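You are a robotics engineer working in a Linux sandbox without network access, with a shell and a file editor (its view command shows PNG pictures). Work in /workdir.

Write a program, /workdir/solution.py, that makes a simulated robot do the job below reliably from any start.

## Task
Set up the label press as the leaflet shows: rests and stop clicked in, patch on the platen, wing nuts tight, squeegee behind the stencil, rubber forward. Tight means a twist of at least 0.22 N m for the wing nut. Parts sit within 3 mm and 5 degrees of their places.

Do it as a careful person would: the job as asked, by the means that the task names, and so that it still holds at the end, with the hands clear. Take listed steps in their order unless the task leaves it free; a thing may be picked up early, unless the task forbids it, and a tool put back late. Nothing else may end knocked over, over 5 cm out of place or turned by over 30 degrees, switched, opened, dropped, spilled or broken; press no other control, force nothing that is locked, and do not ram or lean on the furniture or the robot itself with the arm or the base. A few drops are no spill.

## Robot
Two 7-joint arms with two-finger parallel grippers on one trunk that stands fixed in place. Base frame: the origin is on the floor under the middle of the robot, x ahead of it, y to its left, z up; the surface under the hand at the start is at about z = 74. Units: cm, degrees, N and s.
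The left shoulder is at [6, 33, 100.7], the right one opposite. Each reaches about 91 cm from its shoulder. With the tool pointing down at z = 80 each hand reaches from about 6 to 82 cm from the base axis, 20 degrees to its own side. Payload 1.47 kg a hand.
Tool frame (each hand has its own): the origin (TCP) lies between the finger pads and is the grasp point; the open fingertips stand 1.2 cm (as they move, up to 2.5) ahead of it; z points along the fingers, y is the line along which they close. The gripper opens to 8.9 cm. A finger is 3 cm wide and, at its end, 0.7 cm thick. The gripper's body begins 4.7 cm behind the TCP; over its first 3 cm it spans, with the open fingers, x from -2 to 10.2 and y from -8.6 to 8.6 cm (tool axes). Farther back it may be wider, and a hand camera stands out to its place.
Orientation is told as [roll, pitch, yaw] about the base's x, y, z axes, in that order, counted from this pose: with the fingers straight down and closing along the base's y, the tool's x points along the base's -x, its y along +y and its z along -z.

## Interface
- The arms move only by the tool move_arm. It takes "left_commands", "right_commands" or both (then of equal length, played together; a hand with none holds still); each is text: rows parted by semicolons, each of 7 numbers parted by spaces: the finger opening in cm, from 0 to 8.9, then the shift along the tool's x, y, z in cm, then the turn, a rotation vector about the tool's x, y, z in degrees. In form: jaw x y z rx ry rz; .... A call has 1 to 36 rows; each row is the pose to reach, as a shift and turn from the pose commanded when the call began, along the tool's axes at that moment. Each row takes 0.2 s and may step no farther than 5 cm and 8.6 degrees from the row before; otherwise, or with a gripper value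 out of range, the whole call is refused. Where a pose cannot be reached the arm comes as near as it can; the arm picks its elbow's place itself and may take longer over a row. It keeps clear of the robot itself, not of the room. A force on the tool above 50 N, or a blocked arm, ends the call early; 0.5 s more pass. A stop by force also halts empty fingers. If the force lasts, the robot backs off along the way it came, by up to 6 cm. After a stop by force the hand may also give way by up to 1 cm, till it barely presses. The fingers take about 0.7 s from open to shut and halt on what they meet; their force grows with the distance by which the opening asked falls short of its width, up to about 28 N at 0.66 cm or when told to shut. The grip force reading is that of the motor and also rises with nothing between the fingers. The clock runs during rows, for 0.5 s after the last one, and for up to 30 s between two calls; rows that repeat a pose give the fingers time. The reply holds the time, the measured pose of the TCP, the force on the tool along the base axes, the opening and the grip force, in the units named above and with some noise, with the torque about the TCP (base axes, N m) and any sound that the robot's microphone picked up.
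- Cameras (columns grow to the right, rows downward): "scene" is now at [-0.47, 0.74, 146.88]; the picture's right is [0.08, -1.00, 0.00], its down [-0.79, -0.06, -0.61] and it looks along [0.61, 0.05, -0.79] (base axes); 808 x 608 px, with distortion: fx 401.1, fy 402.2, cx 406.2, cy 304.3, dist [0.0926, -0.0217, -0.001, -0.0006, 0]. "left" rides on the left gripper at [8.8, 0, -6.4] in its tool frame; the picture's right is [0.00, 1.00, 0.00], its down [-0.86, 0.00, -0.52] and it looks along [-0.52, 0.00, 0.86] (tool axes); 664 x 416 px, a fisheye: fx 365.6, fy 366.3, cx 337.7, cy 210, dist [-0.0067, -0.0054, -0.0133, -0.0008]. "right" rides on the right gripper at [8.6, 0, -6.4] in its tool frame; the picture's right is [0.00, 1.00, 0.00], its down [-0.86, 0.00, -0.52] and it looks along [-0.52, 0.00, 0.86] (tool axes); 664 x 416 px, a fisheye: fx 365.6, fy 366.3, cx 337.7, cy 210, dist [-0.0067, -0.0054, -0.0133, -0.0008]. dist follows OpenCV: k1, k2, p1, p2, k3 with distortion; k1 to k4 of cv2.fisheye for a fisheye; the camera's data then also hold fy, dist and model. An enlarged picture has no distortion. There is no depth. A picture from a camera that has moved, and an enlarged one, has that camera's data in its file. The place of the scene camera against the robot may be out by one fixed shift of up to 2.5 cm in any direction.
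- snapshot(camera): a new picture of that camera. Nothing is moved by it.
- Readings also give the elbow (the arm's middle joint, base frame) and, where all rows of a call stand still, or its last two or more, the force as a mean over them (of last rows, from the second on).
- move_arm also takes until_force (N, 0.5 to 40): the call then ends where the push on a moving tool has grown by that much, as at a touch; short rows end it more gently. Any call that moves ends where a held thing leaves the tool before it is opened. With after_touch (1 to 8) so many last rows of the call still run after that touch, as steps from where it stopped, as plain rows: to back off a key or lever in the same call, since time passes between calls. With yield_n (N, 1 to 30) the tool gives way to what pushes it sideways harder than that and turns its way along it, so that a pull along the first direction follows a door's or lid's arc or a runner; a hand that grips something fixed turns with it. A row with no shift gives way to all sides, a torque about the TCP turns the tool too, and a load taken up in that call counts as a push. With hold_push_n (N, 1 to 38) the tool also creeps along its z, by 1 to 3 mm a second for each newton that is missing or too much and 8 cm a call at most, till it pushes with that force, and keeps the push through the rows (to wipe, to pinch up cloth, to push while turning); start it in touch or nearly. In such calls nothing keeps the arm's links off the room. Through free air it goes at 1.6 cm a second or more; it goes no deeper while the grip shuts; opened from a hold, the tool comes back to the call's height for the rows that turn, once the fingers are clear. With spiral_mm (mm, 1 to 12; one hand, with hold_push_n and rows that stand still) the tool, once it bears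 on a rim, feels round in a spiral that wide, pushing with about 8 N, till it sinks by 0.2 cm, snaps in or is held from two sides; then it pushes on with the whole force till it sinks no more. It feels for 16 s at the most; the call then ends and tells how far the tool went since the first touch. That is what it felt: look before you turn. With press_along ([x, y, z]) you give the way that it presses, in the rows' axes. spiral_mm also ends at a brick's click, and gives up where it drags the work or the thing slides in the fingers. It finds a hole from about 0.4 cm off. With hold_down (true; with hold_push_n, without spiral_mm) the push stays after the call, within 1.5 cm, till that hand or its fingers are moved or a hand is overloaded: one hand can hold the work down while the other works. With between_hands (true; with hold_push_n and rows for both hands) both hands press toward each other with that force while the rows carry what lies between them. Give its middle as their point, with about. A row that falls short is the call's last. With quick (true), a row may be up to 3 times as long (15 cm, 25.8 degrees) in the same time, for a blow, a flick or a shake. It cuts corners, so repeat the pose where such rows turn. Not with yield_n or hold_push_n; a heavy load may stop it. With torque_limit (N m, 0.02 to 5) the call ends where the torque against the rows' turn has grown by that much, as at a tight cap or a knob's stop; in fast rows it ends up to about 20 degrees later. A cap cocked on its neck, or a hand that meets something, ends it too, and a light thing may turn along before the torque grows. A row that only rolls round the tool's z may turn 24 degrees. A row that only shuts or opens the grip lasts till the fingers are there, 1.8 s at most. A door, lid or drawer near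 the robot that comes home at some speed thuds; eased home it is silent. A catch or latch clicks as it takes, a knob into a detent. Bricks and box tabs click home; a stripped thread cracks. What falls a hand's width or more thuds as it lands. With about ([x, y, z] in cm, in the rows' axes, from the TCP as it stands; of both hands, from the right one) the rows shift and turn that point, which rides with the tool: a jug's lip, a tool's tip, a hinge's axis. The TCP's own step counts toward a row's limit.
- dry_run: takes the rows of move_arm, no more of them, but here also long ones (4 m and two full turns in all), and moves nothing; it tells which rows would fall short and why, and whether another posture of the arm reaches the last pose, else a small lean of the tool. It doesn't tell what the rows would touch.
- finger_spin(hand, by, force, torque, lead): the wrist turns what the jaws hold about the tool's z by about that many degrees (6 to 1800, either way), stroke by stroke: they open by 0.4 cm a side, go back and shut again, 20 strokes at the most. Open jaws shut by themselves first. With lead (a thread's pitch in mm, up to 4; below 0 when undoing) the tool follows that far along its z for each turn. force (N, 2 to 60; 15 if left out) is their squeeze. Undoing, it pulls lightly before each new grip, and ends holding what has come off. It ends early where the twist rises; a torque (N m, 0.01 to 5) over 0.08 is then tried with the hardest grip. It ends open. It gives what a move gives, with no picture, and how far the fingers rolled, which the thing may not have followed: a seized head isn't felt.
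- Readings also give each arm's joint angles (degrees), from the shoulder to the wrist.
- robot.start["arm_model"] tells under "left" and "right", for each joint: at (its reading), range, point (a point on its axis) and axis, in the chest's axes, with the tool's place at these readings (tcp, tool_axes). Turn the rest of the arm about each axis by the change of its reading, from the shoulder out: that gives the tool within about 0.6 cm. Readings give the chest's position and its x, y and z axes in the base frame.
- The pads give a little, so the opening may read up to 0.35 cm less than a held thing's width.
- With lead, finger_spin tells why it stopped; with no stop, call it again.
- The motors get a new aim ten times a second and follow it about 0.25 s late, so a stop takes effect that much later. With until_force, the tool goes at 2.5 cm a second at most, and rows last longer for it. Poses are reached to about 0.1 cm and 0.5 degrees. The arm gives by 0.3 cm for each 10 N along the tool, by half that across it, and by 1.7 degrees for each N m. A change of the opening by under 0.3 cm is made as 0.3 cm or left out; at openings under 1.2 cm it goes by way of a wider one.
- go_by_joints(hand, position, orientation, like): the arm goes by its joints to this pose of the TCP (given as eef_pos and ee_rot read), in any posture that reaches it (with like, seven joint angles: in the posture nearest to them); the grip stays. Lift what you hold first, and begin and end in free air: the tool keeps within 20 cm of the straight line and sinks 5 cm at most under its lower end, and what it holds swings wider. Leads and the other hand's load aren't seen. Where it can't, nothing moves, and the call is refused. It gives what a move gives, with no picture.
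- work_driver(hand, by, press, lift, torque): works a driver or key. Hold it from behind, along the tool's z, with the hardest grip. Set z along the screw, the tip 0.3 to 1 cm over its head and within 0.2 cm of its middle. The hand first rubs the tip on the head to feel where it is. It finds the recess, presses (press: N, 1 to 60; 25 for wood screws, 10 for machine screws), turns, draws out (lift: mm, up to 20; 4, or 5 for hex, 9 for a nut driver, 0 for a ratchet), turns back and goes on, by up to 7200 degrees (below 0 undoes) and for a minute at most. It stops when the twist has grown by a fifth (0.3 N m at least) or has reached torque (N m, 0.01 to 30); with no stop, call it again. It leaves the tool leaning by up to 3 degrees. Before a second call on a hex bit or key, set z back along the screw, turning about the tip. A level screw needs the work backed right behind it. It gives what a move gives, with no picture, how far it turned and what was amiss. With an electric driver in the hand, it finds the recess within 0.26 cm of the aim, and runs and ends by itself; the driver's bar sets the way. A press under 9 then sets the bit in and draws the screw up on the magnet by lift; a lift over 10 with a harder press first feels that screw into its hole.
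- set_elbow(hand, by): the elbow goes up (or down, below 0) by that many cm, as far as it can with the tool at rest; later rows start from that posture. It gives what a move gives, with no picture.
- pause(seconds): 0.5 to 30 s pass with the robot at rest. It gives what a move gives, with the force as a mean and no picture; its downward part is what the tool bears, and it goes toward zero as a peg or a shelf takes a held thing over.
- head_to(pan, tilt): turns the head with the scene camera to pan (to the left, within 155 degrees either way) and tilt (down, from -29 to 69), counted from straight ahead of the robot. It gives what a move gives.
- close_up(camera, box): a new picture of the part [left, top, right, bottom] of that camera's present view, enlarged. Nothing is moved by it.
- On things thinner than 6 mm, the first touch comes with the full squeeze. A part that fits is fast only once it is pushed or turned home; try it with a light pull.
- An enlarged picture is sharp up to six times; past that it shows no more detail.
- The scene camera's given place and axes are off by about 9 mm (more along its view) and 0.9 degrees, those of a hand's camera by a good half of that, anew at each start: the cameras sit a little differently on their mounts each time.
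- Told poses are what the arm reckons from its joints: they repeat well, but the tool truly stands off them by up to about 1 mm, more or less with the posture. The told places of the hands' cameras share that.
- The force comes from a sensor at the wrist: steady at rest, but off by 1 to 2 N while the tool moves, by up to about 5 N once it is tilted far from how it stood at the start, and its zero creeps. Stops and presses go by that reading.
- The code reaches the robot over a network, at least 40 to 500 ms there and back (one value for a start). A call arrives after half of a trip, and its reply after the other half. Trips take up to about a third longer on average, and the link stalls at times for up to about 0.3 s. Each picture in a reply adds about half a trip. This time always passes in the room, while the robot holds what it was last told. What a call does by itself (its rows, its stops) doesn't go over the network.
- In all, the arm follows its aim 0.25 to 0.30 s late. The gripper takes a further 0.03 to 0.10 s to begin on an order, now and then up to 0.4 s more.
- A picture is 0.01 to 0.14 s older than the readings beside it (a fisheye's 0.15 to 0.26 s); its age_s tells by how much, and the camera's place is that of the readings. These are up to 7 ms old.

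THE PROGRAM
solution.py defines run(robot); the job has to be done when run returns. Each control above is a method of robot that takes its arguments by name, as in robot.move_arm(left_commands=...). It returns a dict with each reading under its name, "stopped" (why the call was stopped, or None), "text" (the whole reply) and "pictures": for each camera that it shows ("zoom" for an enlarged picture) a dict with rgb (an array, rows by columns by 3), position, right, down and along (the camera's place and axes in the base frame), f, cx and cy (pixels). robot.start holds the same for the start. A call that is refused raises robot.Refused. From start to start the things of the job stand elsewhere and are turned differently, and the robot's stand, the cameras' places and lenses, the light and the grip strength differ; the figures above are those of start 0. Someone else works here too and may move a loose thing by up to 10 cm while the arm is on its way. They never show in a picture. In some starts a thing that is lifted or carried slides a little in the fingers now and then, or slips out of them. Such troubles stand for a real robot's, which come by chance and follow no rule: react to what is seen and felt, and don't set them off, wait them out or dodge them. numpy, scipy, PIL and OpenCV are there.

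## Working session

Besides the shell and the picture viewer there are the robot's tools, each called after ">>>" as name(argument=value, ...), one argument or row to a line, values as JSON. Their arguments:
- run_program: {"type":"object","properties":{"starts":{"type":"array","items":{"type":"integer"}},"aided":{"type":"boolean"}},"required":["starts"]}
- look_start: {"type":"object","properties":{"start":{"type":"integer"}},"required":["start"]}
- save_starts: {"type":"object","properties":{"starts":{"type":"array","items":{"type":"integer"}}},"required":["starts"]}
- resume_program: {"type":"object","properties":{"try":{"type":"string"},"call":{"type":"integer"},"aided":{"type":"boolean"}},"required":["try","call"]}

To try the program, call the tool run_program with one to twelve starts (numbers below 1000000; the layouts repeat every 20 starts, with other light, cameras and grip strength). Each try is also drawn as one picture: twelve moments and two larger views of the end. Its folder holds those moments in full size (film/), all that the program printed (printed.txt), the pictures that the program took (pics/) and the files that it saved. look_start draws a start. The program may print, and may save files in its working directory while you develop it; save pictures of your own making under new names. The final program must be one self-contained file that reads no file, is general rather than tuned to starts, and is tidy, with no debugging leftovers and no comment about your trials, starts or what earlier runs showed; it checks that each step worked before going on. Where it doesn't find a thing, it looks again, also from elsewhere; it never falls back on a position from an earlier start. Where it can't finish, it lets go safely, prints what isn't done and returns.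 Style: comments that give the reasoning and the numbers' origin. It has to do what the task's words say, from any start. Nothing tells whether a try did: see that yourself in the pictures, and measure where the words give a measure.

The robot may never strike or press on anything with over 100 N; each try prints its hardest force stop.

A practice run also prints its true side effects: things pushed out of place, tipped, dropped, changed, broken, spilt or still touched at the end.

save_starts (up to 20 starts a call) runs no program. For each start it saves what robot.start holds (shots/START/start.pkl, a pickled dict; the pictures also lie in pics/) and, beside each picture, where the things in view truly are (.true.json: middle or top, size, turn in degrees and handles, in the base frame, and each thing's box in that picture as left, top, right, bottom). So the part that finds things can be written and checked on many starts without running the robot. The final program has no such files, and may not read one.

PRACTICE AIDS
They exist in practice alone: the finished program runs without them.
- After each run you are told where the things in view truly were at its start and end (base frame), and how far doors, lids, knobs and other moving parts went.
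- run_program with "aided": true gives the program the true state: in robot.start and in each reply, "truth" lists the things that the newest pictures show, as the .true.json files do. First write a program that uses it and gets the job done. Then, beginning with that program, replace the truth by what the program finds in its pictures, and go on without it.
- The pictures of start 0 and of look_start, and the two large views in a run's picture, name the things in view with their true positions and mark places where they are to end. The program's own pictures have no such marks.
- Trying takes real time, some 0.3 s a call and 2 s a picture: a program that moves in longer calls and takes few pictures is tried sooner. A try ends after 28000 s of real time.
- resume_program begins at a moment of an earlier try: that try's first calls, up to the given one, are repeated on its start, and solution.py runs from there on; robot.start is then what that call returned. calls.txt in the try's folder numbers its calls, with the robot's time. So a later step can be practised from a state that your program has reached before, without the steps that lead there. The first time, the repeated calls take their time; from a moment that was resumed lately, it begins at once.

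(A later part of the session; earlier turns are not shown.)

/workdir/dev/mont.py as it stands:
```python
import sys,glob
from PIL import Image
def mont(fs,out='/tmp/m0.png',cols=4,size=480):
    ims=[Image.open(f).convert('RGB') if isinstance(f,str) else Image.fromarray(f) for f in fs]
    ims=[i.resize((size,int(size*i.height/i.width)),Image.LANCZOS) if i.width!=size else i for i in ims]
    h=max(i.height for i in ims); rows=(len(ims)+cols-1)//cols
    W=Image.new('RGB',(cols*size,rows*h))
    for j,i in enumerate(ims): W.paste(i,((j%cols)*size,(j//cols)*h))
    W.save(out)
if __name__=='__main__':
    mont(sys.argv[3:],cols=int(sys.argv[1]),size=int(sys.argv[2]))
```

```bash
cd /workdir; cat src/i_handling.py src/j_steps.py src/k_run.py
```

```text
# ---------------------------------------------------------------------------------------------
# Picking up and putting down
# ---------------------------------------------------------------------------------------------

SEATED = 0.35  # heights are known to about 0.2 cm; a part on top of its pin stands 0.7 or more higher


def frame_for(thing):
    """Half the width, in the camera's pixels, of a picture that holds the thing at close range."""
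    return 272 if thing.shape.radius > 6 else 200


def loose(bench, name):
    return [thing for thing in bench.things if thing.name == name and not thing.placed]


def review(bench, thing):
    """Finds a loose thing afresh in close pictures from two sides, or seeks it elsewhere. Its
    neighbours are sought anew too, where the pictures show their places empty."""
    def has_gone(other):
        others = bench.obstacles(other)
        return (any(shown(view, other.shape, other.pose, others) > 0.9 for view in views)
                and agreement(views, KINDS[other.name], other.pose, others) < 0.2)

    views = bench.inspect(thing.middle, 21 + thing.shape.radius)
    gone = [other for name in KINDS for other in loose(bench, name)
            if other is thing or norm(other.middle - thing.middle) < 15 and has_gone(other)]
    bench.things = [other for other in bench.things if other not in gone]
    enter_finds(bench, views, sorted({other.name for other in gone}), SURE, gone)
    complete(bench, thing.name)
    return min(loose(bench, thing.name), key=lambda other: norm(other.middle - thing.middle))


def refit(bench, thing, views):
    """A thing's pose in these pictures, and the share of its edges found; a round one keeps its yaw."""
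    is_round = is_upright(thing.pose) and not KINDS[thing.name].restings[0][1]
    return settle(views, thing.shape, thing.pose, bench.obstacles(thing), 0.2,
                  (1, 1, 0, 0, 0, 0 if is_round else 5))


def confirm(bench, thing, view):
    """Corrects a thing's pose by a picture; fails if it doesn't show about where it should."""
    pose, share = refit(bench, thing, [view])
    if 0.7 * agreement([view], KINDS[thing.name], pose, bench.obstacles(thing)) + 0.3 * share < 0.45:
        raise Trouble(f"the {thing.name} is not where it was")
    thing.pose = pose


def rise(arm, height, stride=1.0):
    return arm.move(shift(z=height) @ arm.aim, stride)


def squeeze(arm, width):
    """Grips a thing of this width; returns whether the fingers halted on it. Asking 0.8 cm less
    gives the full force, and keeps empty fingers from swinging on down into the table."""
    stopped = arm.set_jaw(width - 0.8 if width > 2 else 0)
    return not stopped and -0.3 < arm.gap - width < 0.25


def holds(arm):
    return arm.load is not None and arm.gap > arm.width - 0.3


def check_load(arm):
    if not holds(arm):
        raise Trouble(f"the {arm.load.name} slipped out of the fingers")


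def fit_in_hand(view, shape, grip, others):
    """A held thing's pose in the tool, and the share of its edges found. Flat pads leave it free
    to slide and to turn only in their own plane."""
    middle = shift(*carry(grip, shape.middle))

    def moved(step):
        return middle @ nudge(step) @ inv(middle) @ grip

    sight = view, shape, lambda step: inv(view.camera) @ view.hand @ moved(step), others
    step, share = align([sight], [0.3, 0.1, 0.3, 0.5, 2, 0.5], 0.15)
    return moved(step), share


def pick(bench, thing, arm, grasp):
    view = bench.look_from(arm, shift(z=HOVER) @ thing.pose @ grasp.pose, frame_for(thing))
    confirm(bench, thing, view)
    tool = thing.pose @ grasp.pose
    arm.set_jaw(opening_at(bench, thing, tool, grasp.width)[1])
    arm.home_in(shift(z=3) @ tool)
    if arm.move(tool, 0.3, until_force=4):
        raise Trouble(f"the fingers met something on their way round the {thing.name}")
    if not squeeze(arm, grasp.width):
        raise Trouble(f"the fingers shut to {arm.gap} cm where the {thing.name} was")
    x, _, z = (inv(tool) @ arm.pose)[:3, 3]  # across the pads, their closing has centred it
    grip = inv(grasp.pose @ shift(x, 0, z))
    arm.seen, share = fit_in_hand(arm.look(frame_for(thing)), thing.shape, grip, bench.obstacles(thing))
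    if share < 0.45 or norm(carry(arm.seen, thing.shape.middle) - carry(grip, thing.shape.middle)) > 1:
        raise Trouble(f"the {thing.name} doesn't sit in the fingers as it should")
    arm.load, arm.grip, arm.width = thing, grip, arm.gap
    if rise(arm, 1.5, 0.3) or rise(arm, HOVER - 1.5):
        raise Trouble(f"the {thing.name} did not come up")
    check_load(arm)


def watch_load(arm):
    """Takes a picture, and follows the load if it has slid in the fingers, most likely downward.

    Rounded edges make a fit err along the sight line by up to 0.5 cm, but much alike in each
    picture; so only the change since the grasp counts, and only beyond its scatter of 0.2 cm.
    """
    check_load(arm)
    shape, view = arm.load.shape, arm.look(frame_for(arm.load))
    down = -arm.pose[2, :3] * (1, 0, 1)
    fits = [(*fit_in_hand(view, shape, shift(*down * slide) @ arm.seen, []), slide)
            for slide in (0, 0.35, 0.7, 1.05, 1.4)]
    seen, share, _ = max(fits, key=lambda fit: fit[1] - 0.04 * fit[2])
    if share < 0.45:
        raise Trouble(f"the {arm.load.name} has turned in the fingers")
    if shape.radius < 4:  # a small thing's distance is so unsure that it is taken to have only sunk
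        before, now = carry(arm.seen, shape.middle), carry(seen, shape.middle)
        ways = np.array([unit(now - EYE), down])
        astray, _ = np.linalg.solve(ways @ ways.T + 0.02 * np.eye(2), ways @ (now - before))
        seen = shift(*-astray * ways[0]) @ seen
    if norm(carry(seen, shape.corners) - carry(arm.seen, shape.corners), axis=1).mean() > 0.2:
        arm.grip, arm.seen = seen @ inv(arm.seen) @ arm.grip, seen
    return view


def measure_press(bench, arm, view):
    """Where the press lies to this arm in this posture: tool poses are off by up to 1 mm."""
    plate = hinged(bench.plate_angle)
    others = [(thing.shape, thing.pose) for thing in bench.things if thing.placed]
    others += [(arm.load.shape, view.hand @ arm.grip)] if arm.load else []
    back, middle = inv(view.camera), arm.press @ shift(x=-10)

    def press(step):
        return middle @ shift(*step[:2]) @ turn(z=step[2]) @ shift(x=10)

    sights = [(view, PRESS, lambda step: back @ press(step), others + [(PLATE, arm.press @ plate)]),
              (view, PLATE, lambda step: back @ press(step) @ plate, others)]
    return press(align(sights, [0.1, 0.1, 0.2], 0.12)[0])


def lower(arm, goal, beyond=0.4):
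    """Lowers the load straight down till it meets something; returns how far over the goal it is."""
    height = (goal @ inv(arm.grip))[2, 3]
    arm.move(shift(z=height - beyond - arm.pose[2, 3]) @ arm.aim, 0.15, until_force=4)
    return arm.pose[2, 3] - height


def seat(arm, goal, entry):
    """Puts the load on its pins or in its hole, which it first meets entry over the goal. There
    is only 0.5 mm of play, so it often lands on the rim and has to feel its way in."""
    for _ in range(2):
        arm.home_in(shift(z=entry + 0.5) @ goal @ inv(arm.grip))
        over = lower(arm, goal)
        if over > SEATED and holds(arm):
            arm.rows([np.zeros(6)] * 3, hold_push_n=8, spiral_mm=4,
                     press_along=(-arm.pose[2, :3]).round(4).tolist())
            over = lower(arm, goal)
        if over <= SEATED or not holds(arm):  # if it has slipped out here, it may have fallen right
            return
        rise(arm, entry + 2 - over, 0.4)
        watch_load(arm)
    raise Trouble(f"the {arm.load.name} stays {over:.1f} cm over its place")


def let_go(bench, arm, pose):
    """Opens the fingers as far as there is room, and draws them up off the thing."""
    thing, arm.load = arm.load, None
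    thing.pose = pose
    arm.set_jaw(opening_at(bench, thing, arm.pose, arm.width + 0.2)[1])
    rise(arm, HOVER)


def put_down(bench, arm, goal, resting):
    """Sets the load down on the table, or back in its holder."""
    bench.travel(arm, shift(z=4) @ goal @ inv(arm.grip))
    with contextlib.suppress(Trouble):  # however it has turned, it is lowered till it touches
        watch_load(arm)
    check_load(arm)
    seat(arm, goal, 1.2)
    let_go(bench, arm, resting)


def fetch(bench, name, goals, height):
    """Picks up a thing of this name in a grasp that suits one of the goals, by way of stopovers
    where need be. Returns the arm and that goal."""
    complete(bench, name)
    thing = min(loose(bench, name),
                key=lambda thing: (not is_upright(thing.pose), norm(thing.middle - goals[0][:3, 3])))
    for _ in range(4):
        thing = review(bench, thing)
        direct = plan(bench, thing, thing.pose, goals, height, last=True)
        if direct:
            pick(bench, thing, direct.arm, direct.grasp)
            return direct.arm, direct.goal
        (_, arm, grasp, goal), resting = plan_stopover(bench, thing, goals, height)
        pick(bench, thing, arm, grasp)
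        put_down(bench, arm, goal, resting)
    raise Trouble(f"the {name} would not come to lie fit for its grasp")


def withdraw(bench, arm):
    """After trouble: puts back what the hand holds, and leaves it empty and clear of the work."""
    if holds(arm):
        try:
            put_down(bench, arm, arm.load.pose, arm.load.pose)
        except (Trouble, arm.robot.Refused):
            if holds(arm):
                lower(arm, shift(z=bench.level - lowest(arm.load.shape, arm.pose @ arm.grip))
                      @ arm.pose @ arm.grip)
                let_go(bench, arm, arm.pose @ arm.grip)
    if arm.load:  # lost: it is sought first under the place where that happened
        thing, arm.load = arm.load, None
        pose = arm.pose @ arm.grip
        floor = support(bench, carry(pose, [thing.shape.middle]))[0]
        thing.pose = shift(z=floor - lowest(thing.shape, pose)) @ pose
    if bench.tool_room(arm, arm.pose) < 2:
        arm.set_jaw(max(arm.jaw, arm.gap + 0.6))
        rise(arm, HOVER)


# ---------------------------------------------------------------------------------------------
# The leaflet's steps
# ---------------------------------------------------------------------------------------------

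def handiest(bench, arms, tools):
    """Of these arms and tool poses, the pair that has reach and room with the least strain."""
    def strain(option):
        arm, tool = option
        joints = arm.posture(tool)
        if joints is None or bench.room(hand_shape(OPEN), shift(z=HOVER) @ tool) < 1:
            return np.inf
        return max(70 - joints[3], 0) + abs(joints[6] - arm.joints[6]) / 10 + max(abs(joints[6]) - 140, 0)

    best = min(itertools.product(arms, tools), key=strain)
    if strain(best) == np.inf:
        raise Trouble(f"no hand gets to {tools[0][:3, 3].round()}")
    return best


def fold_plate(bench):
    """Shut fingers push the plate down along its arc, between the studs and 1 cm from its edge.
    They touch it with their near edge, so their middle goes 0.6 cm farther back."""
    def tool(angle, start, off=0.0):
        point = carry(bench.press @ hinged(angle), (-4.6, 0, PLATE_TOP + off))
        return shift(*point + 0.6 * bench.press[:3, 0] + (0, 0, fingertip(0)) - start[:3, 3]) @ start

    angle = bench.plate_angle
    arm, start = handiest(bench, bench.arms, [tool(angle, bench.press @ turn(z=yaw) @ DOWN, 1)
                                              for yaw in (90, 270)])
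    bench.travel(arm, shift(z=HOVER) @ start)
    arm.set_jaw(0)
    if not arm.move(start, 1.0, until_force=6):
        arm.move(tool(angle, start), 0.2, until_force=6)
        for part in np.array_split(np.arange(angle, -4, -2.5), 2):
            arm.play([tool(max(step, -2), start) for step in part], until_force=25)
    rise(arm, 7)
    arm.set_jaw(OPEN)
    measure_plate(bench, [arm.look()])
    if abs(bench.plate_angle) > 3:
        measure_plate(bench, bench.inspect(carry(bench.press, (-3, 0, PLATE_TOP)), 25))
    if abs(bench.plate_angle) > 3:
        raise Trouble(f"the hinge plate stands at {bench.plate_angle:.0f} degrees")
    bench.plate_angle = 0.0


def bring(bench, name, place, yaws, entry):
    """Fetches a part and seats it at a place on the press. Returns the arm and the part's pose."""
    goals = [bench.press @ shift(*place) @ turn(z=yaw) for yaw in yaws]
    arm, goal = fetch(bench, name, goals, entry + 2)
    if name == "nut":  # with the wrist wound back, for a long first turn
        goal = wound(arm, carry(goal @ inv(arm.grip), (0, 0, 0)), WOUND_BACK) @ arm.grip
    bench.travel(arm, shift(z=entry + 2) @ goal @ inv(arm.grip))
    goal = measure_press(bench, arm, watch_load(arm)) @ inv(bench.press) @ goal
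    arm.sounds = ""
    seat(arm, goal, entry)
    return arm, goal


def check_place(bench, arm, thing):
    """Sees that a part lies at its place, with a margin on the task's 3 mm and 5 degrees. Pins and
    studs leave less play than that, so for parts on them only a gross miss is believed."""
    def is_right(views):
        pose, share = refit(bench, thing, views)
        miss, allowed = inv(thing.pose) @ pose, 0.22 if thing.name in ("patch", "squeegee") else 0.45
        return share > 0.45 and norm(miss[:2, 3]) < allowed and norm(turn_of(miss)) < 3

    arm.set_jaw(OPEN)
    if not (is_right([arm.look(frame_for(thing))])
            or is_right(bench.inspect(thing.middle, 21 + thing.shape.radius, 3, arm))):
        raise Trouble(f"the {thing.name} doesn't show at its place")
    thing.placed = True


def lay(bench, *part):
    arm, goal = bring(bench, *part)
    thing = arm.load
    let_go(bench, arm, goal)
    check_place(bench, arm, thing)


def click_in(bench, name, socket):
    """A peg drops in to 1 mm short of home; shut fingers then press on its top till it snaps."""
    arm, goal = bring(bench, name, (*socket, 0.7), ANY_YAW, 1.1)
    peg = arm.load
    let_go(bench, arm, goal)
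    check_place(bench, arm, peg)
    top = carry(peg.pose, (0, 0, peg.shape.corners[:, 2].max() + fingertip(0)))
    arm, tool = handiest(bench, [arm], [arm.upright(top, twist) for twist in range(30, 331, 30)])
    bench.travel(arm, shift(z=3) @ tool)
    arm.set_jaw(0)
    arm.home_in(shift(z=1) @ tool)
    unloaded = arm.force[2]
    touched = arm.move(shift(z=-0.5) @ tool, 0.15, until_force=4)
    for _ in range(9):  # arm and fingers give 0.4 cm for about 7 N; a push fit takes up to 45 N
        if not touched or "snap" in arm.sounds or arm.force[2] - unloaded > 40:
            break
        if arm.rows([(0, 0, depth, 0, 0, 0) for depth in (0.1, 0.2, 0.3, 0.4)]):
            break
    over, push = arm.pose[2, 3] - tool[2, 3], arm.force[2] - unloaded
    rise(arm, HOVER)
    if not touched or abs(over) > SEATED or "snap" not in arm.sounds and push < 38:
        peg.placed = False
        raise Trouble(f"the {name} did not click in")


# ---------------------------------------------------------------------------------------------
# The wing nuts
# ---------------------------------------------------------------------------------------------

WING_SPAN, WING_THICKNESS = [grasp[0] for grasp in GRASPS["nut"]]
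NUT_GRIP = GRASPS["nut"][0][1][2] + fingertip(WING_SPAN)  # the TCP's height over the nut's foot
THREAD_START, BAR_TOP = 7.8, 7.1  # a nut slips 0.7 cm over the stud's tip before its thread takes
PITCH = 0.125  # M8
TIGHT = 0.38  # N m: the task's 0.22, plus the 0.15 by which a reading may chatter
WOUND_BACK, WOUND_UP = 30, 320  # the wrist's range for clockwise turns


def wound(arm, point, progress):
    """The tool pointing down at a point, with the wrist this far through a clockwise turn."""
    return arm.upright(point, 180 + arm.sign * (progress - 180))


def progress_of(arm):
    start = wound(arm, arm.pose[:3, 3], 0)
    return turn_of(inv(start) @ arm.pose)[2] % 360


def roll(arm, angle, step, **options):
    """Turns the tool about its own axis, clockwise from above, in rows of at most this step."""
    angles = np.linspace(0, angle, int(abs(angle) / step) + 2)[1:]
    return arm.rows([(0, 0, 0, 0, 0, angle) for angle in angles], **options)


def start_nut(bench, stud):
    """Sets a nut on a stud and gives it a first turn under a light push; a pull tells that the
    thread has taken. Returns with the nut in the fingers."""
    arm, _ = bring(bench, "nut", (*stud, THREAD_START), ANY_YAW, STUD_TOP - THREAD_START)
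    check_load(arm)
    for _ in range(2):
        roll(arm, (WOUND_UP - WOUND_BACK) / 2, 12, hold_push_n=4, torque_limit=0.15)
    height = arm.pose[2, 3]
    arm.move(shift(z=0.8) @ arm.aim, 0.08, until_force=7)
    check_load(arm)
    if arm.pose[2, 3] - height > 0.2:
        rise(arm, 3)
        raise Trouble("the nut's thread did not take")
    nut, arm.load = arm.load, None
    nut.pose, nut.placed = arm.pose @ arm.grip, True
    return arm, nut


def regrip(bench, arm, nut):
    """Takes the nut anew by its wing tips, with the wrist wound back as far as they allow."""
    x, y, z = nut.pose[:3, 3]
    point = x, y, max(z, arm.press[2, 3] + BAR_TOP) + NUT_GRIP
    progress = progress_of(arm)
    arm.jaw = WING_SPAN + 1.2
    arm.rows([np.zeros(6)] + [six_of(inv(arm.aim) @ wound(arm, point, progress))])
    if progress - 180 > WOUND_BACK:
        roll(arm, -180, 22.6)
    if not squeeze(arm, WING_SPAN):
        raise Trouble(f"the fingers shut to {arm.gap} cm on the nut's wings")


def find_wings(bench, nut):
    """Sees how a nut stands on its stud, and brings open fingers round its wing tips."""
    views, others = bench.inspect(nut.middle, 23), bench.obstacles(nut)
    poses = [settle(views, nut.shape, nut.pose @ turn(z=yaw), others, 0.15, (0.1, 0.1, 0.1, 0, 0, 10))[0]
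             for yaw in range(0, 180, 15)]
    pose = max(poses, key=lambda pose: agreement(views, KINDS["nut"], pose, others))
    if agreement(views, KINDS["nut"], pose, others) < 0.3:
        raise Trouble("the nut doesn't show on its stud")
    nut.pose = pose
    arm, tool = handiest(bench, [views[0].arm], [shift(z=NUT_GRIP) @ pose @ turn(z=yaw) @ DOWN
                                                 for yaw in (0, 180)])
    bench.travel(arm, shift(z=HOVER) @ tool)
    arm.set_jaw(WING_SPAN + 1.2)
    if arm.move(tool, 0.3, until_force=4):
        raise Trouble("the fingers met something on their way round the nut")
    return arm


def run_down(bench, arm, nut):
    """Screws a nut down by half turns till it bears; slowly at the end, so as to stop there."""
    for _ in range(18):  # 0.7 cm of thread make 11 half turns
        regrip(bench, arm, nut)
        before, over = progress_of(arm), nut.pose[2, 3] - arm.press[2, 3] - BAR_TOP
        stopped = roll(arm, WOUND_UP - before, 15 if over > 0.2 else 6, torque_limit=0.08)
        turned = progress_of(arm) - before
        nut.pose = nut.pose @ shift(z=-PITCH * turned / 360) @ turn(z=-turned)
        if stopped and over < 0.4:
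            return
    raise Trouble("the nut does not come to bear on the bar")


def tighten(bench, arm, nut):
    """Takes the wings by their faces, over the stud's tip: there the pads' whole width is the
    lever. Turns in small steps till two readings in a row, which chatter, show the twist."""
    point = (*nut.pose[:2, 3], arm.press[2, 3] + STUD_TOP + 0.2 + fingertip(WING_THICKNESS))
    progress = progress_of(arm)
    arm.set_jaw(WING_SPAN + 1.2)
    arm.move(wound(arm, point, progress), 1.0)
    roll(arm, -90 if progress - 90 > WOUND_BACK else 90, 22.6)
    unloaded, twists = arm.torque[2], [0.0]
    if not squeeze(arm, WING_THICKNESS):
        raise Trouble(f"the fingers shut to {arm.gap} cm on the nut's wings")
    while min(twists[-2:]) < TIGHT and len(twists) < 35 and "crack" not in arm.sounds:
        arm.rows([(0, 0, 0, 0, 0, 2)] * 3)
        twists.append(arm.torque[2] - unloaded)
    arm.set_jaw(WING_SPAN + 1.2)
    rise(arm, HOVER)
    if min(twists[-2:]) < TIGHT:
        raise Trouble(f"the nut's twist came to only {max(twists):.2f} N m")


def fasten(bench, stud):
    """Screws a nut onto a stud, or goes on with the one that is already on it."""
    place = carry(bench.press, (*stud, BAR_TOP))
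    started = [thing for thing in bench.things
               if thing.name == "nut" and thing.placed and norm(thing.middle - place) < 3]
    arm, nut = (find_wings(bench, started[0]), started[0]) if started else start_nut(bench, stud)
    run_down(bench, arm, nut)
    tighten(bench, arm, nut)


# ---------------------------------------------------------------------------------------------
# The job
# ---------------------------------------------------------------------------------------------

def clear_hands(bench):
    for arm in bench.arms:
        bench.park(arm)


# In the leaflet's order. A part's row: its name, its place in the press's frame, the yaws it may
# have there, and how far over its place it first meets a pin, a stud or a rim.
STEPS = [
    ("find the press and its parts", take_stock),
    ("fold the hinge plate down", fold_plate),
    ("click in the left rest", click_in, "rest", RED_SOCKETS[0]),
    ("click in the right rest", click_in, "rest", RED_SOCKETS[1]),
    ("click in the stop", click_in, "stop", YELLOW_SOCKET),
    ("put the platen on its pins", lay, "platen", (-15.1, 0, BOARD_TOP), (0, 180), 1.3),
    ("lay the patch on the platen", lay, "patch", (-15.1, 0, 3.6), (0, 180), 0.35),
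    ("put a spacer on the right stud", lay, "spacer", (*STUDS[0], PLATE_TOP), ANY_YAW, 5.0),
    ("put a spacer on the left stud", lay, "spacer", (*STUDS[1], PLATE_TOP), ANY_YAW, 5.0),
    ("put the screen on the studs", lay, "screen", (-11.95, 0, 4.3), (0,), 4.2),
    ("put the clamp bar on the studs", lay, "bar", (-4.0, 0, 6.1), (0, 180), 2.4),
    ("tighten a wing nut on the right stud", fasten, STUDS[0]),
    ("tighten a wing nut on the left stud", fasten, STUDS[1]),
    ("lay the squeegee behind the stencil", lay, "squeegee", (-9.2, 0, 4.45), (0,), 2.7),
    ("take the hands clear", clear_hands),
]
TRIES = 5


def attempt(bench, failures, title, step, *arguments):
    """Runs a step till it works, freeing the hands after each failure; returns whether it did."""
    for _ in range(TRIES):
        try:
            step(bench, *arguments)
            return True
        except failures as failure:
            print(f"{title}: {failure}")
        for arm in bench.arms:
            with contextlib.suppress(*failures):
                withdraw(bench, arm)
    return False


def run(robot):
    bench, failures = Bench(robot), (Trouble, robot.Refused)
    for index, step in enumerate(STEPS):
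        if not attempt(bench, failures, *step):
            with contextlib.suppress(*failures):
                clear_hands(bench)
            print("Not done: " + "; ".join(title for title, *_ in STEPS[index:]))
            return
    print("The press is set up.")
```

```bash
cd /workdir; cat dev/hooks.py dev/lg.sh dev/ctx.sh dev/ed.py dev/vw.py dev/mkres.py dev/t7.py dev/t8.py; ls; ls dev; ls runs 2>/dev/null | tail -20
```

```text
# ===== dev hooks =====
import types, sys, pickle, time, traceback
np.set_printoptions(precision=2, suppress=True, linewidth=220)
_LOG = None; _N = [0]; _VIEWS = []; _TRUTH = {}; _B = [None]
_KIND={'white platen':'platen','black patch':'patch','orange spacer':'spacer','violet label screen':'screen','clamp bar':'bar','label squeegee':'squeegee','red screen rest':'rest','yellow side stop':'stop','wing nut':'nut','stop holder':'holder','patch rest':'patch rest'}
def log(*a):
    print(*a, file=_LOG, flush=True)
def _rel(p):
    b=_B[0]
    return carry(inv(b.press), p) if b is not None and b.press is not None else p
class _Robot:
    def __init__(s, r): s._r=r; s.start=r.start; s.Refused=r.Refused
    def __getattr__(s, name):
        f=getattr(s._r, name)
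        def g(**kw):
            _N[0]+=1
            try: r=f(**kw)
            except s.Refused as e: log('  #%d REFUSED'%_N[0], name, e); raise
            if name=='close_up':
                s.truth=r.get('truth',[]); return r
            side=kw.get('hand') or ('left' if 'left_commands' in kw else 'right' if 'right_commands' in kw else None)
            if side is None: return r
            opts={k:v for k,v in kw.items() if not k.endswith('commands') and k not in('hand','position','orientation','like')}
            rows=kw.get(side+'_commands','').split(';')
            extra={k:v for k,v in r.items() if not k.startswith(('left_','right_','chest','head')) and 'joints allow' not in k and not k.startswith('stopped') and k not in('stopped','text','time_s','pictures','truth') and v}
            odd=[l for l in r['text'].split('\n') if l.strip() and not any(l.startswith(k) for k in r) and l.strip() not in str(r['stopped'])]
            if odd: extra['TEXT']=odd
            log('  #%d'%_N[0], '%.0fs'%r['time_s'], name[:4], side[0], len(rows), 'jaw',rows[0].split()[:1], opts or '', _rel(np.array(r[side+'_eef_pos'])), r[side+'_ee_rot'], 'F',r[side+'_contact_force'],'M',r[side+'_wrist_torque'],'gap',r[side+'_finger_gap'], 'q357',np.array(r[side+'_joint angles'])[[2,4,6]].round(), 'STOP '+str(r['stopped']) if r['stopped'] else '', extra or '')
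            return r
        return g
_init=Bench.__init__
def _U(x):
    if isinstance(x,tuple) and x[0]=='A': return np.array(x[1])
    if isinstance(x,dict): return {k:_U(v) for k,v in x.items()}
    return [_U(v) for v in x] if isinstance(x,list) else x
def _i(s, robot):
    st=_U(globals().get('_STATE'))
    if st: robot.start={'arm_model':st['model'],'chest position':st['chest'],**robot.start}; _N[0]=st['call']
    pickle.dump({k:robot.start[k] for k in('arm_model','chest position')},open('start.pkl','wb'))
    _init(s, robot); _B[0]=s
    if st:
        for a in s.arms: d=st['arms'][a.side]; a.mount,a.table_tones,a.press=d['mount'],np.float32(d['tones']),d['press']; a.jaw=round(min(a.gap,OPEN),1)
        d=st['bench']; s.level,s.press,s.leaflet,s.plate_angle=d['level'],d['press'],d['leaflet'],d['plate']
        for n,p,pl in d['things']: s.things.append(Thing(n,p)); s.things[-1].placed=pl
Bench.__init__=_i
_look=Arm.look
def _l(s, half=220):
    v=_look(s, half); v.n=_N[0]; v.truth=s.robot.truth; b=_B[0]
    _VIEWS.append(dict(n=v.n, side=s.side, pose=s.pose.copy(), gap=s.gap, mount=s.mount.copy(), tones=s.table_tones, press=s.press, truth=v.truth, told=v.told, f=v.focal, centre=v.centre, grip=s.grip if s.load else None, load=s.load.name if s.load else None,
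        bench=dict(level=b.level, press=b.press, leaflet=b.leaflet, plate=b.plate_angle, things=[(t.name,t.pose.copy(),t.placed) for t in b.things])))
    pickle.dump(_VIEWS, open('views.pkl','wb')); log('  #%d picture'%v.n, s.side[0]); return v
Arm.look=_l
def _true(view, name, pose):
    c=carry(pose, SHAPES[name].middle); e=[e for e in view.truth if _KIND.get(e['name'])==name]
    if not e: return ''
    e=min(e, key=lambda e: norm(c-e['centre'])); return 'vs truth %s tilt %s'%(c-e['centre'], e['tilt'])
def _six(T): return np.r_[T[:3,3], turn_of(T)]
def _wrap(name, after=None, before=None):
    f=globals()[name]
    def g(*a, **k):
        x=before(*a, **k) if before else None
        r=f(*a, **k)
        if after: after(x, r, *a, **k)
        return r
    globals()[name]=g
_wrap('finds', lambda x,r,b,views,name,e: log(' finds',name,[(round(float(s),2),*_rel(carry(T,SHAPES[name].middle)).round(1).tolist(),'up' if is_upright(T) else 'side') for s,T in r[:4]], _true(views[-1],name,r[0][1]) if r and views else ''))
_wrap('calibrate', lambda x,r,b,arm,v: log(' calib',arm.side,_six(arm.mount),_six(arm.press)))
_wrap('measure_plate', lambda x,r,b,v: log(' plate',b.plate_angle))
_wrap('confirm', lambda x,r,b,t,v: log(' confirm',t.name,_six(inv(x)@t.pose),_true(v,t.name,t.pose),'score %.2f'%(0.7*agreement([v],KINDS[t.name],t.pose,b.obstacles(t))+.3*settle([v],t.shape,t.pose,b.obstacles(t),.03)[1])), lambda b,t,v: t.pose.copy())
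_F=[]
_wrap('fit_in_hand', lambda x,r,v,sh,g,o: _F.append((round(float(r[1]),2),*(carry(r[0],sh.middle)-carry(g,sh.middle)).round(2).tolist())))
def _pk(x,r,b,t,arm,g): log(' inhand',_F[-1]); _F.clear()
_wrap('pick',_pk)
def _wl(x,r,arm): log(' watch',arm.load.name,'fits',[f[0] for f in _F[-5:]],'first',_F[-5][1:],'APPLIED %s'%_six(inv(x)@arm.grip) if arm.grip is not x else '',_true(r,arm.load.name,r.hand@arm.grip)); _F.clear()
_wrap('watch_load',_wl,lambda arm: arm.grip)
_wrap('refit',lambda x,r,b,t,V: sys._getframe(2).f_code.co_name=='is_right' and log('CHECK',t.name,len(V),'share %.2f'%r[1],'miss',_six(inv(t.pose)@r[0])[[0,1,5]],'fit',_true(V[-1],t.name,r[0]),'goal',_true(V[-1],t.name,t.pose)) if V else 0)
_wrap('measure_press', lambda x,r,b,arm,v: log(' press',_six(inv(x)@r),'abs',r[:3,3]), lambda b,arm,v: arm.press.copy())
_wrap('pick', None, lambda b,t,arm,g: log('PICK',t.name,arm.side,'cost',g.cost,'width',g.width,_rel(t.middle)))
_wrap('lower', lambda x,r,*a,**k: log(' lower left %.2f'%r))
_tinit=Trouble.__init__
def _ti(s,*a): _tinit(s,*a); log('TROUBLE',*a,_F or ''); _F.clear()
Trouble.__init__=_ti
_run=run
def run(robot):
    global _LOG
    _LOG=open('log.txt','w'); t=time.process_time()
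    try: _run(_Robot(robot))
    except Exception: log(traceback.format_exc()); print(traceback.format_exc()[-300:])
    import resource; log('cpu %.0f'%(time.process_time()-t),'MB',resource.getrusage(0).ru_maxrss//1024)
#!/bin/bash
sed -e 's/np.float64//g' -e "s/'//g" -e 's/"[a-z]* joints allow a turn about the tools z of": \[[^]]*\]//' -e 's/{}//' -e 's/  */ /g' -e 's/\[ /[/g' -e 's/ \]/]/g' -e 's/, / /g' -e 's/until_force/uf/' -e 's/hold_push_n/push/' -e 's/torque_limit/tl/' -e 's/q357 \[[^]]*\]//' -e 's/-0\.0 /0 /g' -e 's/\b0\.0\b/0/g' -e 's/stopped in row/row/' -e 's/(\(right\|left\) hand)://' -e 's/the force on the tool changed by as much.*as was asked[^{]*/touch/' -e 's/\.0000\?//' -e 's/ move / /' -e 's/\(\.[0-9][0-9][0-9]\)[0-9]*/\1/g' -e 's/  */ /g' -e 's/ *$//' /workdir/runs/$1/log.txt | awk '/^ lag/{printf "%s",$0; next} {printf "\n%s",$0} END{print ""}'
#!/bin/bash
# ctx.sh RUN pattern before after [nth]
/workdir/dev/lg.sh $1 | sed -e 's/ M \[[^]]*\]//' > /tmp/l.txt; n=$(grep -n -E "$2" /tmp/l.txt | sed -n "${5:-1}p" | cut -d: -f1); sed -n "$((n-$3)),$((n+$4))p" /tmp/l.txt | cut -c1-${W:-200}
def sub(p,a,b):
    p='/workdir/'+p; s=open(p).read(); assert s.count(a)==1,(p,s.count(a),a); open(p,'w').write(s.replace(a,b))
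import pickle,glob,sys,types
sys.path.insert(0,'/workdir/dev')
from lab import *
from PIL import Image
def views(run):
    V=pickle.load(open(f'/workdir/runs/{run}/views.pkl','rb')); P=sorted(glob.glob(f'/workdir/runs/{run}/pics/*_zoom.png'),key=lambda p:int(p.split('/')[-1].split('_')[0]))
    P=P[len(P)-len(V):]
    def get(i):
        v=V[i]; a=types.SimpleNamespace(side=v['side'],mount=v['mount'],pose=v['pose'],gap=v['gap'],table_tones=v['tones'],press=v['press'],grip=v['grip'])
        T=v['told']; w=View(dict(rgb=np.array(Image.open(P[i]).convert('RGB')),f=v['f'],cx=v['centre'][0],cy=v['centre'][1],position=T[:3,3],right=T[:3,0],down=T[:3,1],along=T[:3,2]),a); w.d=v; return w
    return V,get
def crop(v,p,r=6,g=.6):
    u=v.pixels(np.array(p,float)); h=int(r*v.focal/norm(v.camera[:3,3]-p))
    return (255*(cv2.getRectSubPix(v.rgb,(2*h,2*h),tuple(map(float,u)))/255.)**g).astype('uint8')
"""mkres.py RUN CALL -> dev/state.py: the bench as it was at the last picture at or before CALL+1"""
import sys,pickle,base64,zlib,glob,numpy as np
run,call=sys.argv[1],int(sys.argv[2]); start=int(run.split('start')[1])
V=[v for v in pickle.load(open(f'/workdir/runs/{run}/views.pkl','rb')) if v['n']<=call+1]
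import os
f=f'/workdir/runs/{run}/start.pkl'
S=pickle.load(open(f if os.path.exists(f) else f'/workdir/shots/{start}/start.pkl','rb'))
def L(x):
    if isinstance(x,np.ndarray): return ('A',x.tolist())
    if isinstance(x,dict): return {k:L(v) for k,v in x.items()}
    if isinstance(x,(list,tuple)): return [L(v) for v in x]
    return float(x) if isinstance(x,np.floating) else x
arms={s:{k:[v for v in V if v['side']==s][-1][k] for k in('mount','tones','press')} for s in('left','right')}
st=L(dict(call=call,model=S['arm_model'],chest=S['chest position'],arms=arms,bench=V[-1]['bench'])) 
open('/workdir/dev/state.py','w').write('\n_STATE=%r\n'%st)
print(V[-1]['n'],[(t[0],t[2]) for t in V[-1]['bench']['things']])
from t4 import *
class FakeRobot:
    start=pickle.load(open('/workdir/shots/0/start.pkl','rb'))
for run in (['009_start17']+RUNS)[int(sys.argv[1]):int(sys.argv[2])]:
    V,things,arms,leaf=ready(run); t=time.time(); b=Bench(FakeRobot); b.arms=list(arms.values())
    for a in b.arms: a.mount=np.eye(4); a.load=None; a.gap=8.9
    S=[v for v in V if v.tag=='survey']; C=[v for v in V if v.tag=='press']
    for a in b.arms: a.table_tones=table_tones([v for v in S if v.arm is a],74)
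    b.press=find_press(S,74); b.leaflet=find_leaflet(S,b.press); T=[time.time()-t]
    for a in b.arms: calibrate(b,a,[v for v in S+C if v.arm is a])
    b.level=np.mean([a.press[2,3] for a in b.arms]); b.leaflet=find_leaflet(S,b.press); T+=[time.time()-t]
    measure_plate(b,C); T+=[time.time()-t]
    F={}; G=sys.modules['lab'].__dict__; f0=G['finds']
    def ff(b,v,n,e): F[n]=f0(b,v,n,e); return F[n]
    G['finds']=ff
    enter_finds(b,S,[*STOCK,'holder']); T+=[time.time()-t]
    G['finds']=f0
    print({n:[(round(float(s),2),)+((round(float(err(n,T,things)[0]),1),int(err(n,T,things)[1])) if err(n,T,things)[0]>.4 or err(n,T,things)[1]>8 else ()) for s,T in l if s>.45] for n,l in F.items()}) if len(sys.argv)>3 else 0
    E=[(th.name,*err(th.name,th.pose,things)) for th in b.things]
    print(run,b.press[:3,3],round(b.plate_angle,1),np.array(T),'missing',[n for n in [*STOCK,'holder'] if missing(b,n)],'bad',[(n,round(float(d),1),int(a)) for n,d,a in E if d>.4 or a>5],flush=True)
    if len(sys.argv)>4:
        n=sys.argv[4]; mont([draw(v,[(SHAPES[n],T,[]) for s,T in F[n][:3]]) for v in S],cols=3,size=520)
import resource; print("MB",resource.getrusage(0).ru_maxrss//1024)
from prep import *
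class FakeRobot:
    start=pickle.load(open('/workdir/shots/0/start.pkl','rb'))
def goals_of(b):
    P=b.press; any_=lambda x,y,z:[P@shift(x,y,z)@turn(z=a) for a in ANY_YAW]; two=lambda x,z:[P@shift(x,0,z)@turn(z=a) for a in (0,180)]
    return ([('stop',any_(*YELLOW_SOCKET,1.),2.8)]+[('rest',any_(*s,1.),2.8) for s in RED_SOCKETS]+[('platen',two(-15.1,1.8),3.3),('patch',two(-15.1,3.8),3)]
      +[('spacer',any_(*s,3.5),7) for s in STUDS]+[('screen',[P@shift(-11.95,0,4.3)],6.2),('bar',two(-4,6.1),4.4)]+[('nut',any_(*s,7.1),3.4) for s in STUDS]+[('squeegee',[P@shift(-9.2,0,4.45)],4.7)])
def world(s):
    T=truth(s); b=Bench(FakeRobot); piv=[e for e in T if 'pivot' in e][0]['pivot']; b.press=shift(*piv[:2],74); b.plate_angle=0
    l=[e for e in T if 'leaf' in e['name']]
    b.leaflet=shift(*l[0]['centre'][:2],74)@turn(z=l[0]['yaw']+90)@shift(x=-9.65) if l else b.press@{0:shift(10.3,-11.2)@turn(z=-6),1:shift(11.3,-10.4)@turn(z=-10),9:shift(13.3,7.8),17:shift(7.6,-9.8)@turn(z=-9)}.get(s,shift(13,0))
    for e in T:
        if e['name'] in KIND:
            p=true_pose(e)
            if e['name']=='wing nut' and e['tilt']>45 and p[2,0]>0: p=p@turn(z=180)
            if not any(t.name==KIND[e['name']] and norm(t.pose[:3,3]-p[:3,3])<1 for t in b.things): b.things.append(Thing(KIND[e['name']],p))
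    return b
def desc(p,th):
    a=p.arm; A=th.pose@p.grasp.pose; B=p.goal@p.grasp.pose
    return f"{a.side[0]}{p.cost:.1f}"+(f"/{np.degrees(np.arccos(-A[2,2])):.0f}/{np.degrees(np.arccos(-B[2,2])):.0f}" if min(A[2,2],B[2,2])>-.99 or max(A[2,2],B[2,2])>-.99 else '')
if __name__=='__main__':
  for s in map(int,sys.argv[1:]):
    b=world(s); t=time.time(); out=[]
    for n,G,rise in goals_of(b):
        th=[x for x in b.things if x.name==n and not x.placed][0]; txt=n[:3]+':'
        for _ in range(3):
            p=plan(b,th,th.pose,G,rise,True)
            if p: txt+=desc(p,th); th.pose=p.goal; th.placed=True; break
            try: p,r=plan_stopover(b,th,G,rise)
            except Trouble: txt+='FAIL'; th.pose=G[0]; th.placed=True; break
            txt+=desc(p,th)+f'@{r[0,3]:.0f},{r[1,3]:.0f}>'; th.pose=r
        out.append(txt)
    print(s,' '.join(out),round(time.time()-t),flush=True)
dev
pics
runs
shots
solution.py
src
start0
ba.py
ba2.py
base0.py
build.sh
core1.py
ctx.sh
dims.py
e1.py
e2.py
e3.py
e4.py
ed.py
h.py
hooks.py
lab.py
lg.sh
maps.py
met.py
mkres.py
mont.py
prep.py
state.py
t1.py
t2.py
t3.py
t4.py
t5.py
t6.py
t7.py
t8.py
t9.py
vw.py
x1.py
x2.py
x3.py
x4.py
016_start202
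016_start203
016_start205
016_start207
016_start209
016_start210
016_start212
016_start213
016_start214
016_start217
017_start200
017_start201
017_start203
017_start205
017_start207
017_start210
017_start212
017_start213
017_start214
017_start217
```

```bash
cd /workdir; cat dev/lab.py | head -60; ls runs | head -80 | tr '\n' ' '; df -h /workdir | tail -1
```

```text
import glob,pickle,sys,time,types
for f in sorted(glob.glob('/workdir/src/[a-h]_*.py')): exec(compile(open(f).read(),f,'exec'))
from mont import mont
np.set_printoptions(precision=2,suppress=True,linewidth=200)
def load(run):
    L=pickle.load(open(glob.glob(f'/workdir/runs/{run}/log.pkl')[0],'rb')); TR=list(L[-1].values()); arms={s:types.SimpleNamespace(side=s,mount=np.eye(4)) for s in('left','right')}
    V=[]
    for l in L[:-1]:
        a=arms[l['side']]; a.pose=l['pose']; a.gap=l['gap']; v=View(l['pic'],a); v.tag=l['tag']; V.append(v)
    return V,TR,arms
def draw(v,items,crop=None,im=None,size=None):
    im=(255*(v.rgb/255.)**.7).astype('uint8') if im is None else im; k=2; im=cv2.resize(im,None,fx=k,fy=k); U=[]
    for sh,T,o in items:
        s=v.edges(sh,T,o); u=v.pixels(carry(T,sh.points[s])); U.append(u)
        for p in u: cv2.circle(im,tuple(int(c) for c in (p*k+.5*(k-1))*4),5,(0,255,255),-1,16,2)
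    if crop is not None:
        U=np.vstack(U)*k; c=(U.min(0)+U.max(0))/2; h=(U.max(0)-U.min(0)).max()/2+crop; im=cv2.getRectSubPix(im,(int(2*h),int(2*h)),tuple(map(float,c)))
    return im
def plate_pose(a): return shift(z=HINGE_HEIGHT)@turn(y=a)@shift(z=-HINGE_HEIGHT)
RUNS=['010_start%d'%k for k in (100,101,102,103,104,106,109,110,112,113,114,116)]
002_start2 003_start2 005_start2 006_start2 006_start23 007_start0 007_start10 007_start13 007_start16 007_start17 007_start6 007_start65 007_start9 008_start2 009_start17 010_start100 010_start101 010_start102 010_start103 010_start104 010_start106 010_start109 010_start110 010_start112 010_start113 010_start114 010_start116 011_start15 011_start18 012_start18 013_start18 014_start18 015_start18 016_start200 016_start201 016_start202 016_start203 016_start205 016_start207 016_start209 016_start210 016_start212 016_start213 016_start214 016_start217 017_start200 017_start201 017_start203 017_start205 017_start207 017_start210 017_start212 017_start213 017_start214 017_start217 /dev/vda        252G  4.0G   78G   5% /
```

View /workdir/start0/pics/000_scene.png

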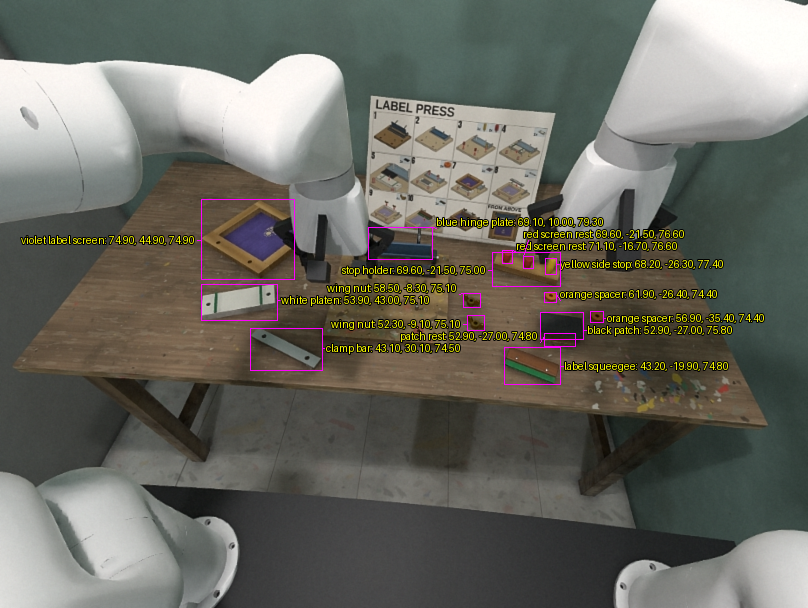

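```bash
cd /workdir; for s in 200 207 210; do echo == $s; cat runs/017_start$s/printed.txt | cut -c1-200; done; grep -n -E "TROUBLE|PICK|CHECK" runs/017_start200/log.txt | cut -c1-220
```

```text
== 200
put a spacer on the left stud: the right hand did not get to [65. 15. 87.]: stopped in row 15 (right hand): the held thing left the tool; the commanded pose is now the measured one
put a spacer on the left stud: a spacer is not to be seen
put a spacer on the left stud: a spacer is not to be seen
put a spacer on the left stud: a spacer is not to be seen
put a spacer on the left stud: a spacer is not to be seen
Not done: put a spacer on the left stud; put the screen on the studs; put the clamp bar on the studs; tighten a wing nut on the right stud; tighten a wing nut on the left stud; lay the squeegee behind
== 207
put the screen on the studs: the screen did not come up
put the clamp bar on the studs: the right hand did not get to [24. 34. 83.]: None
put the clamp bar on the studs: the right hand did not get to [24. 34. 83.]: None
put the clamp bar on the studs: the right hand did not get to [24. 34. 83.]: None
put the clamp bar on the studs: the right hand did not get to [24. 34. 83.]: None
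put the clamp bar on the studs: the right hand did not get to [24. 34. 83.]: None
Not done: put the clamp bar on the studs; tighten a wing nut on the right stud; tighten a wing nut on the left stud; lay the squeegee behind the stencil; take the hands clear
== 210
tighten a wing nut on the right stud: the fingers shut to 3.87 cm where the nut was
tighten a wing nut on the left stud: the fingers shut to 3.2 cm where the nut was
tighten a wing nut on the left stud: the fingers shut to 3.41 cm where the nut was
tighten a wing nut on the left stud: the fingers shut to 3.24 cm where the nut was
tighten a wing nut on the left stud: the fingers shut to 3.28 cm where the nut was
tighten a wing nut on the left stud: the fingers shut to 3.41 cm where the nut was
Not done: tighten a wing nut on the left stud; lay the squeegee behind the stencil; take the hands clear
100:PICK rest right cost 0 width 1.8 [  1.47 -26.73   2.67]
131:CHECK rest 1 share 0.72 miss [ 0.1 -0.   0. ] fit vs truth [ 0.    0.12 -0.02] tilt 0 goal vs truth [-0.05  0.04 -0.02] tilt 0
152:PICK rest right cost 0 width 1.8 [ -0.   -31.48   2.67]
182:CHECK rest 1 share 0.73 miss [0.   0.02 0.  ] fit vs truth [-0.04  0.1  -0.02] tilt 0 goal vs truth [-0.03  0.08 -0.02] tilt 0
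201:PICK stop right cost 0 width 1.6 [ -1.46 -36.25   3.42]
229:CHECK stop 1 share 0.76 miss [ 0.05  0.06 -0.  ] fit vs truth [-0.08  0.02  0.03] tilt 0 goal vs truth [-0.1  -0.06  0.03] tilt 0
254:PICK platen left cost 0 width 5.6 [-15.58  32.94   1.09]
281:CHECK platen 1 share 0.78 miss [ 0.03  0.01 -0.15] fit vs truth [ 0.03 -0.07  0.05] tilt 0 goal vs truth [-0.   -0.08  0.05] tilt 0
293:PICK patch right cost 0 width 5.2 [-16.66 -36.94   1.87]
320:CHECK patch 1 share 0.74 miss [ 0.09 -0.07 -0.5 ] fit vs truth [-0.06  0.1   0.08] tilt 0 goal vs truth [0.03 0.04 0.08] tilt 0
328:PICK spacer right cost 0 width 2.4 [ -7.75 -36.42   0.42]
360:CHECK spacer 1 share 0.82 miss [-0.02 -0.06  0.  ] fit vs truth [0.   0.1  0.03] tilt 0 goal vs truth [-0.01  0.17  0.03] tilt 0
370:PICK spacer right cost 5 width 2.4 [-12.71 -45.43   0.42]
385:TROUBLE the right hand did not get to [65. 15. 87.]: stopped in row 15 (right hand): the held thing left the tool; the commanded pose is now the measured one 
468:TROUBLE a spacer is not to be seen 
539:TROUBLE a spacer is not to be seen 
610:TROUBLE a spacer is not to be seen 
681:TROUBLE a spacer is not to be seen 
```

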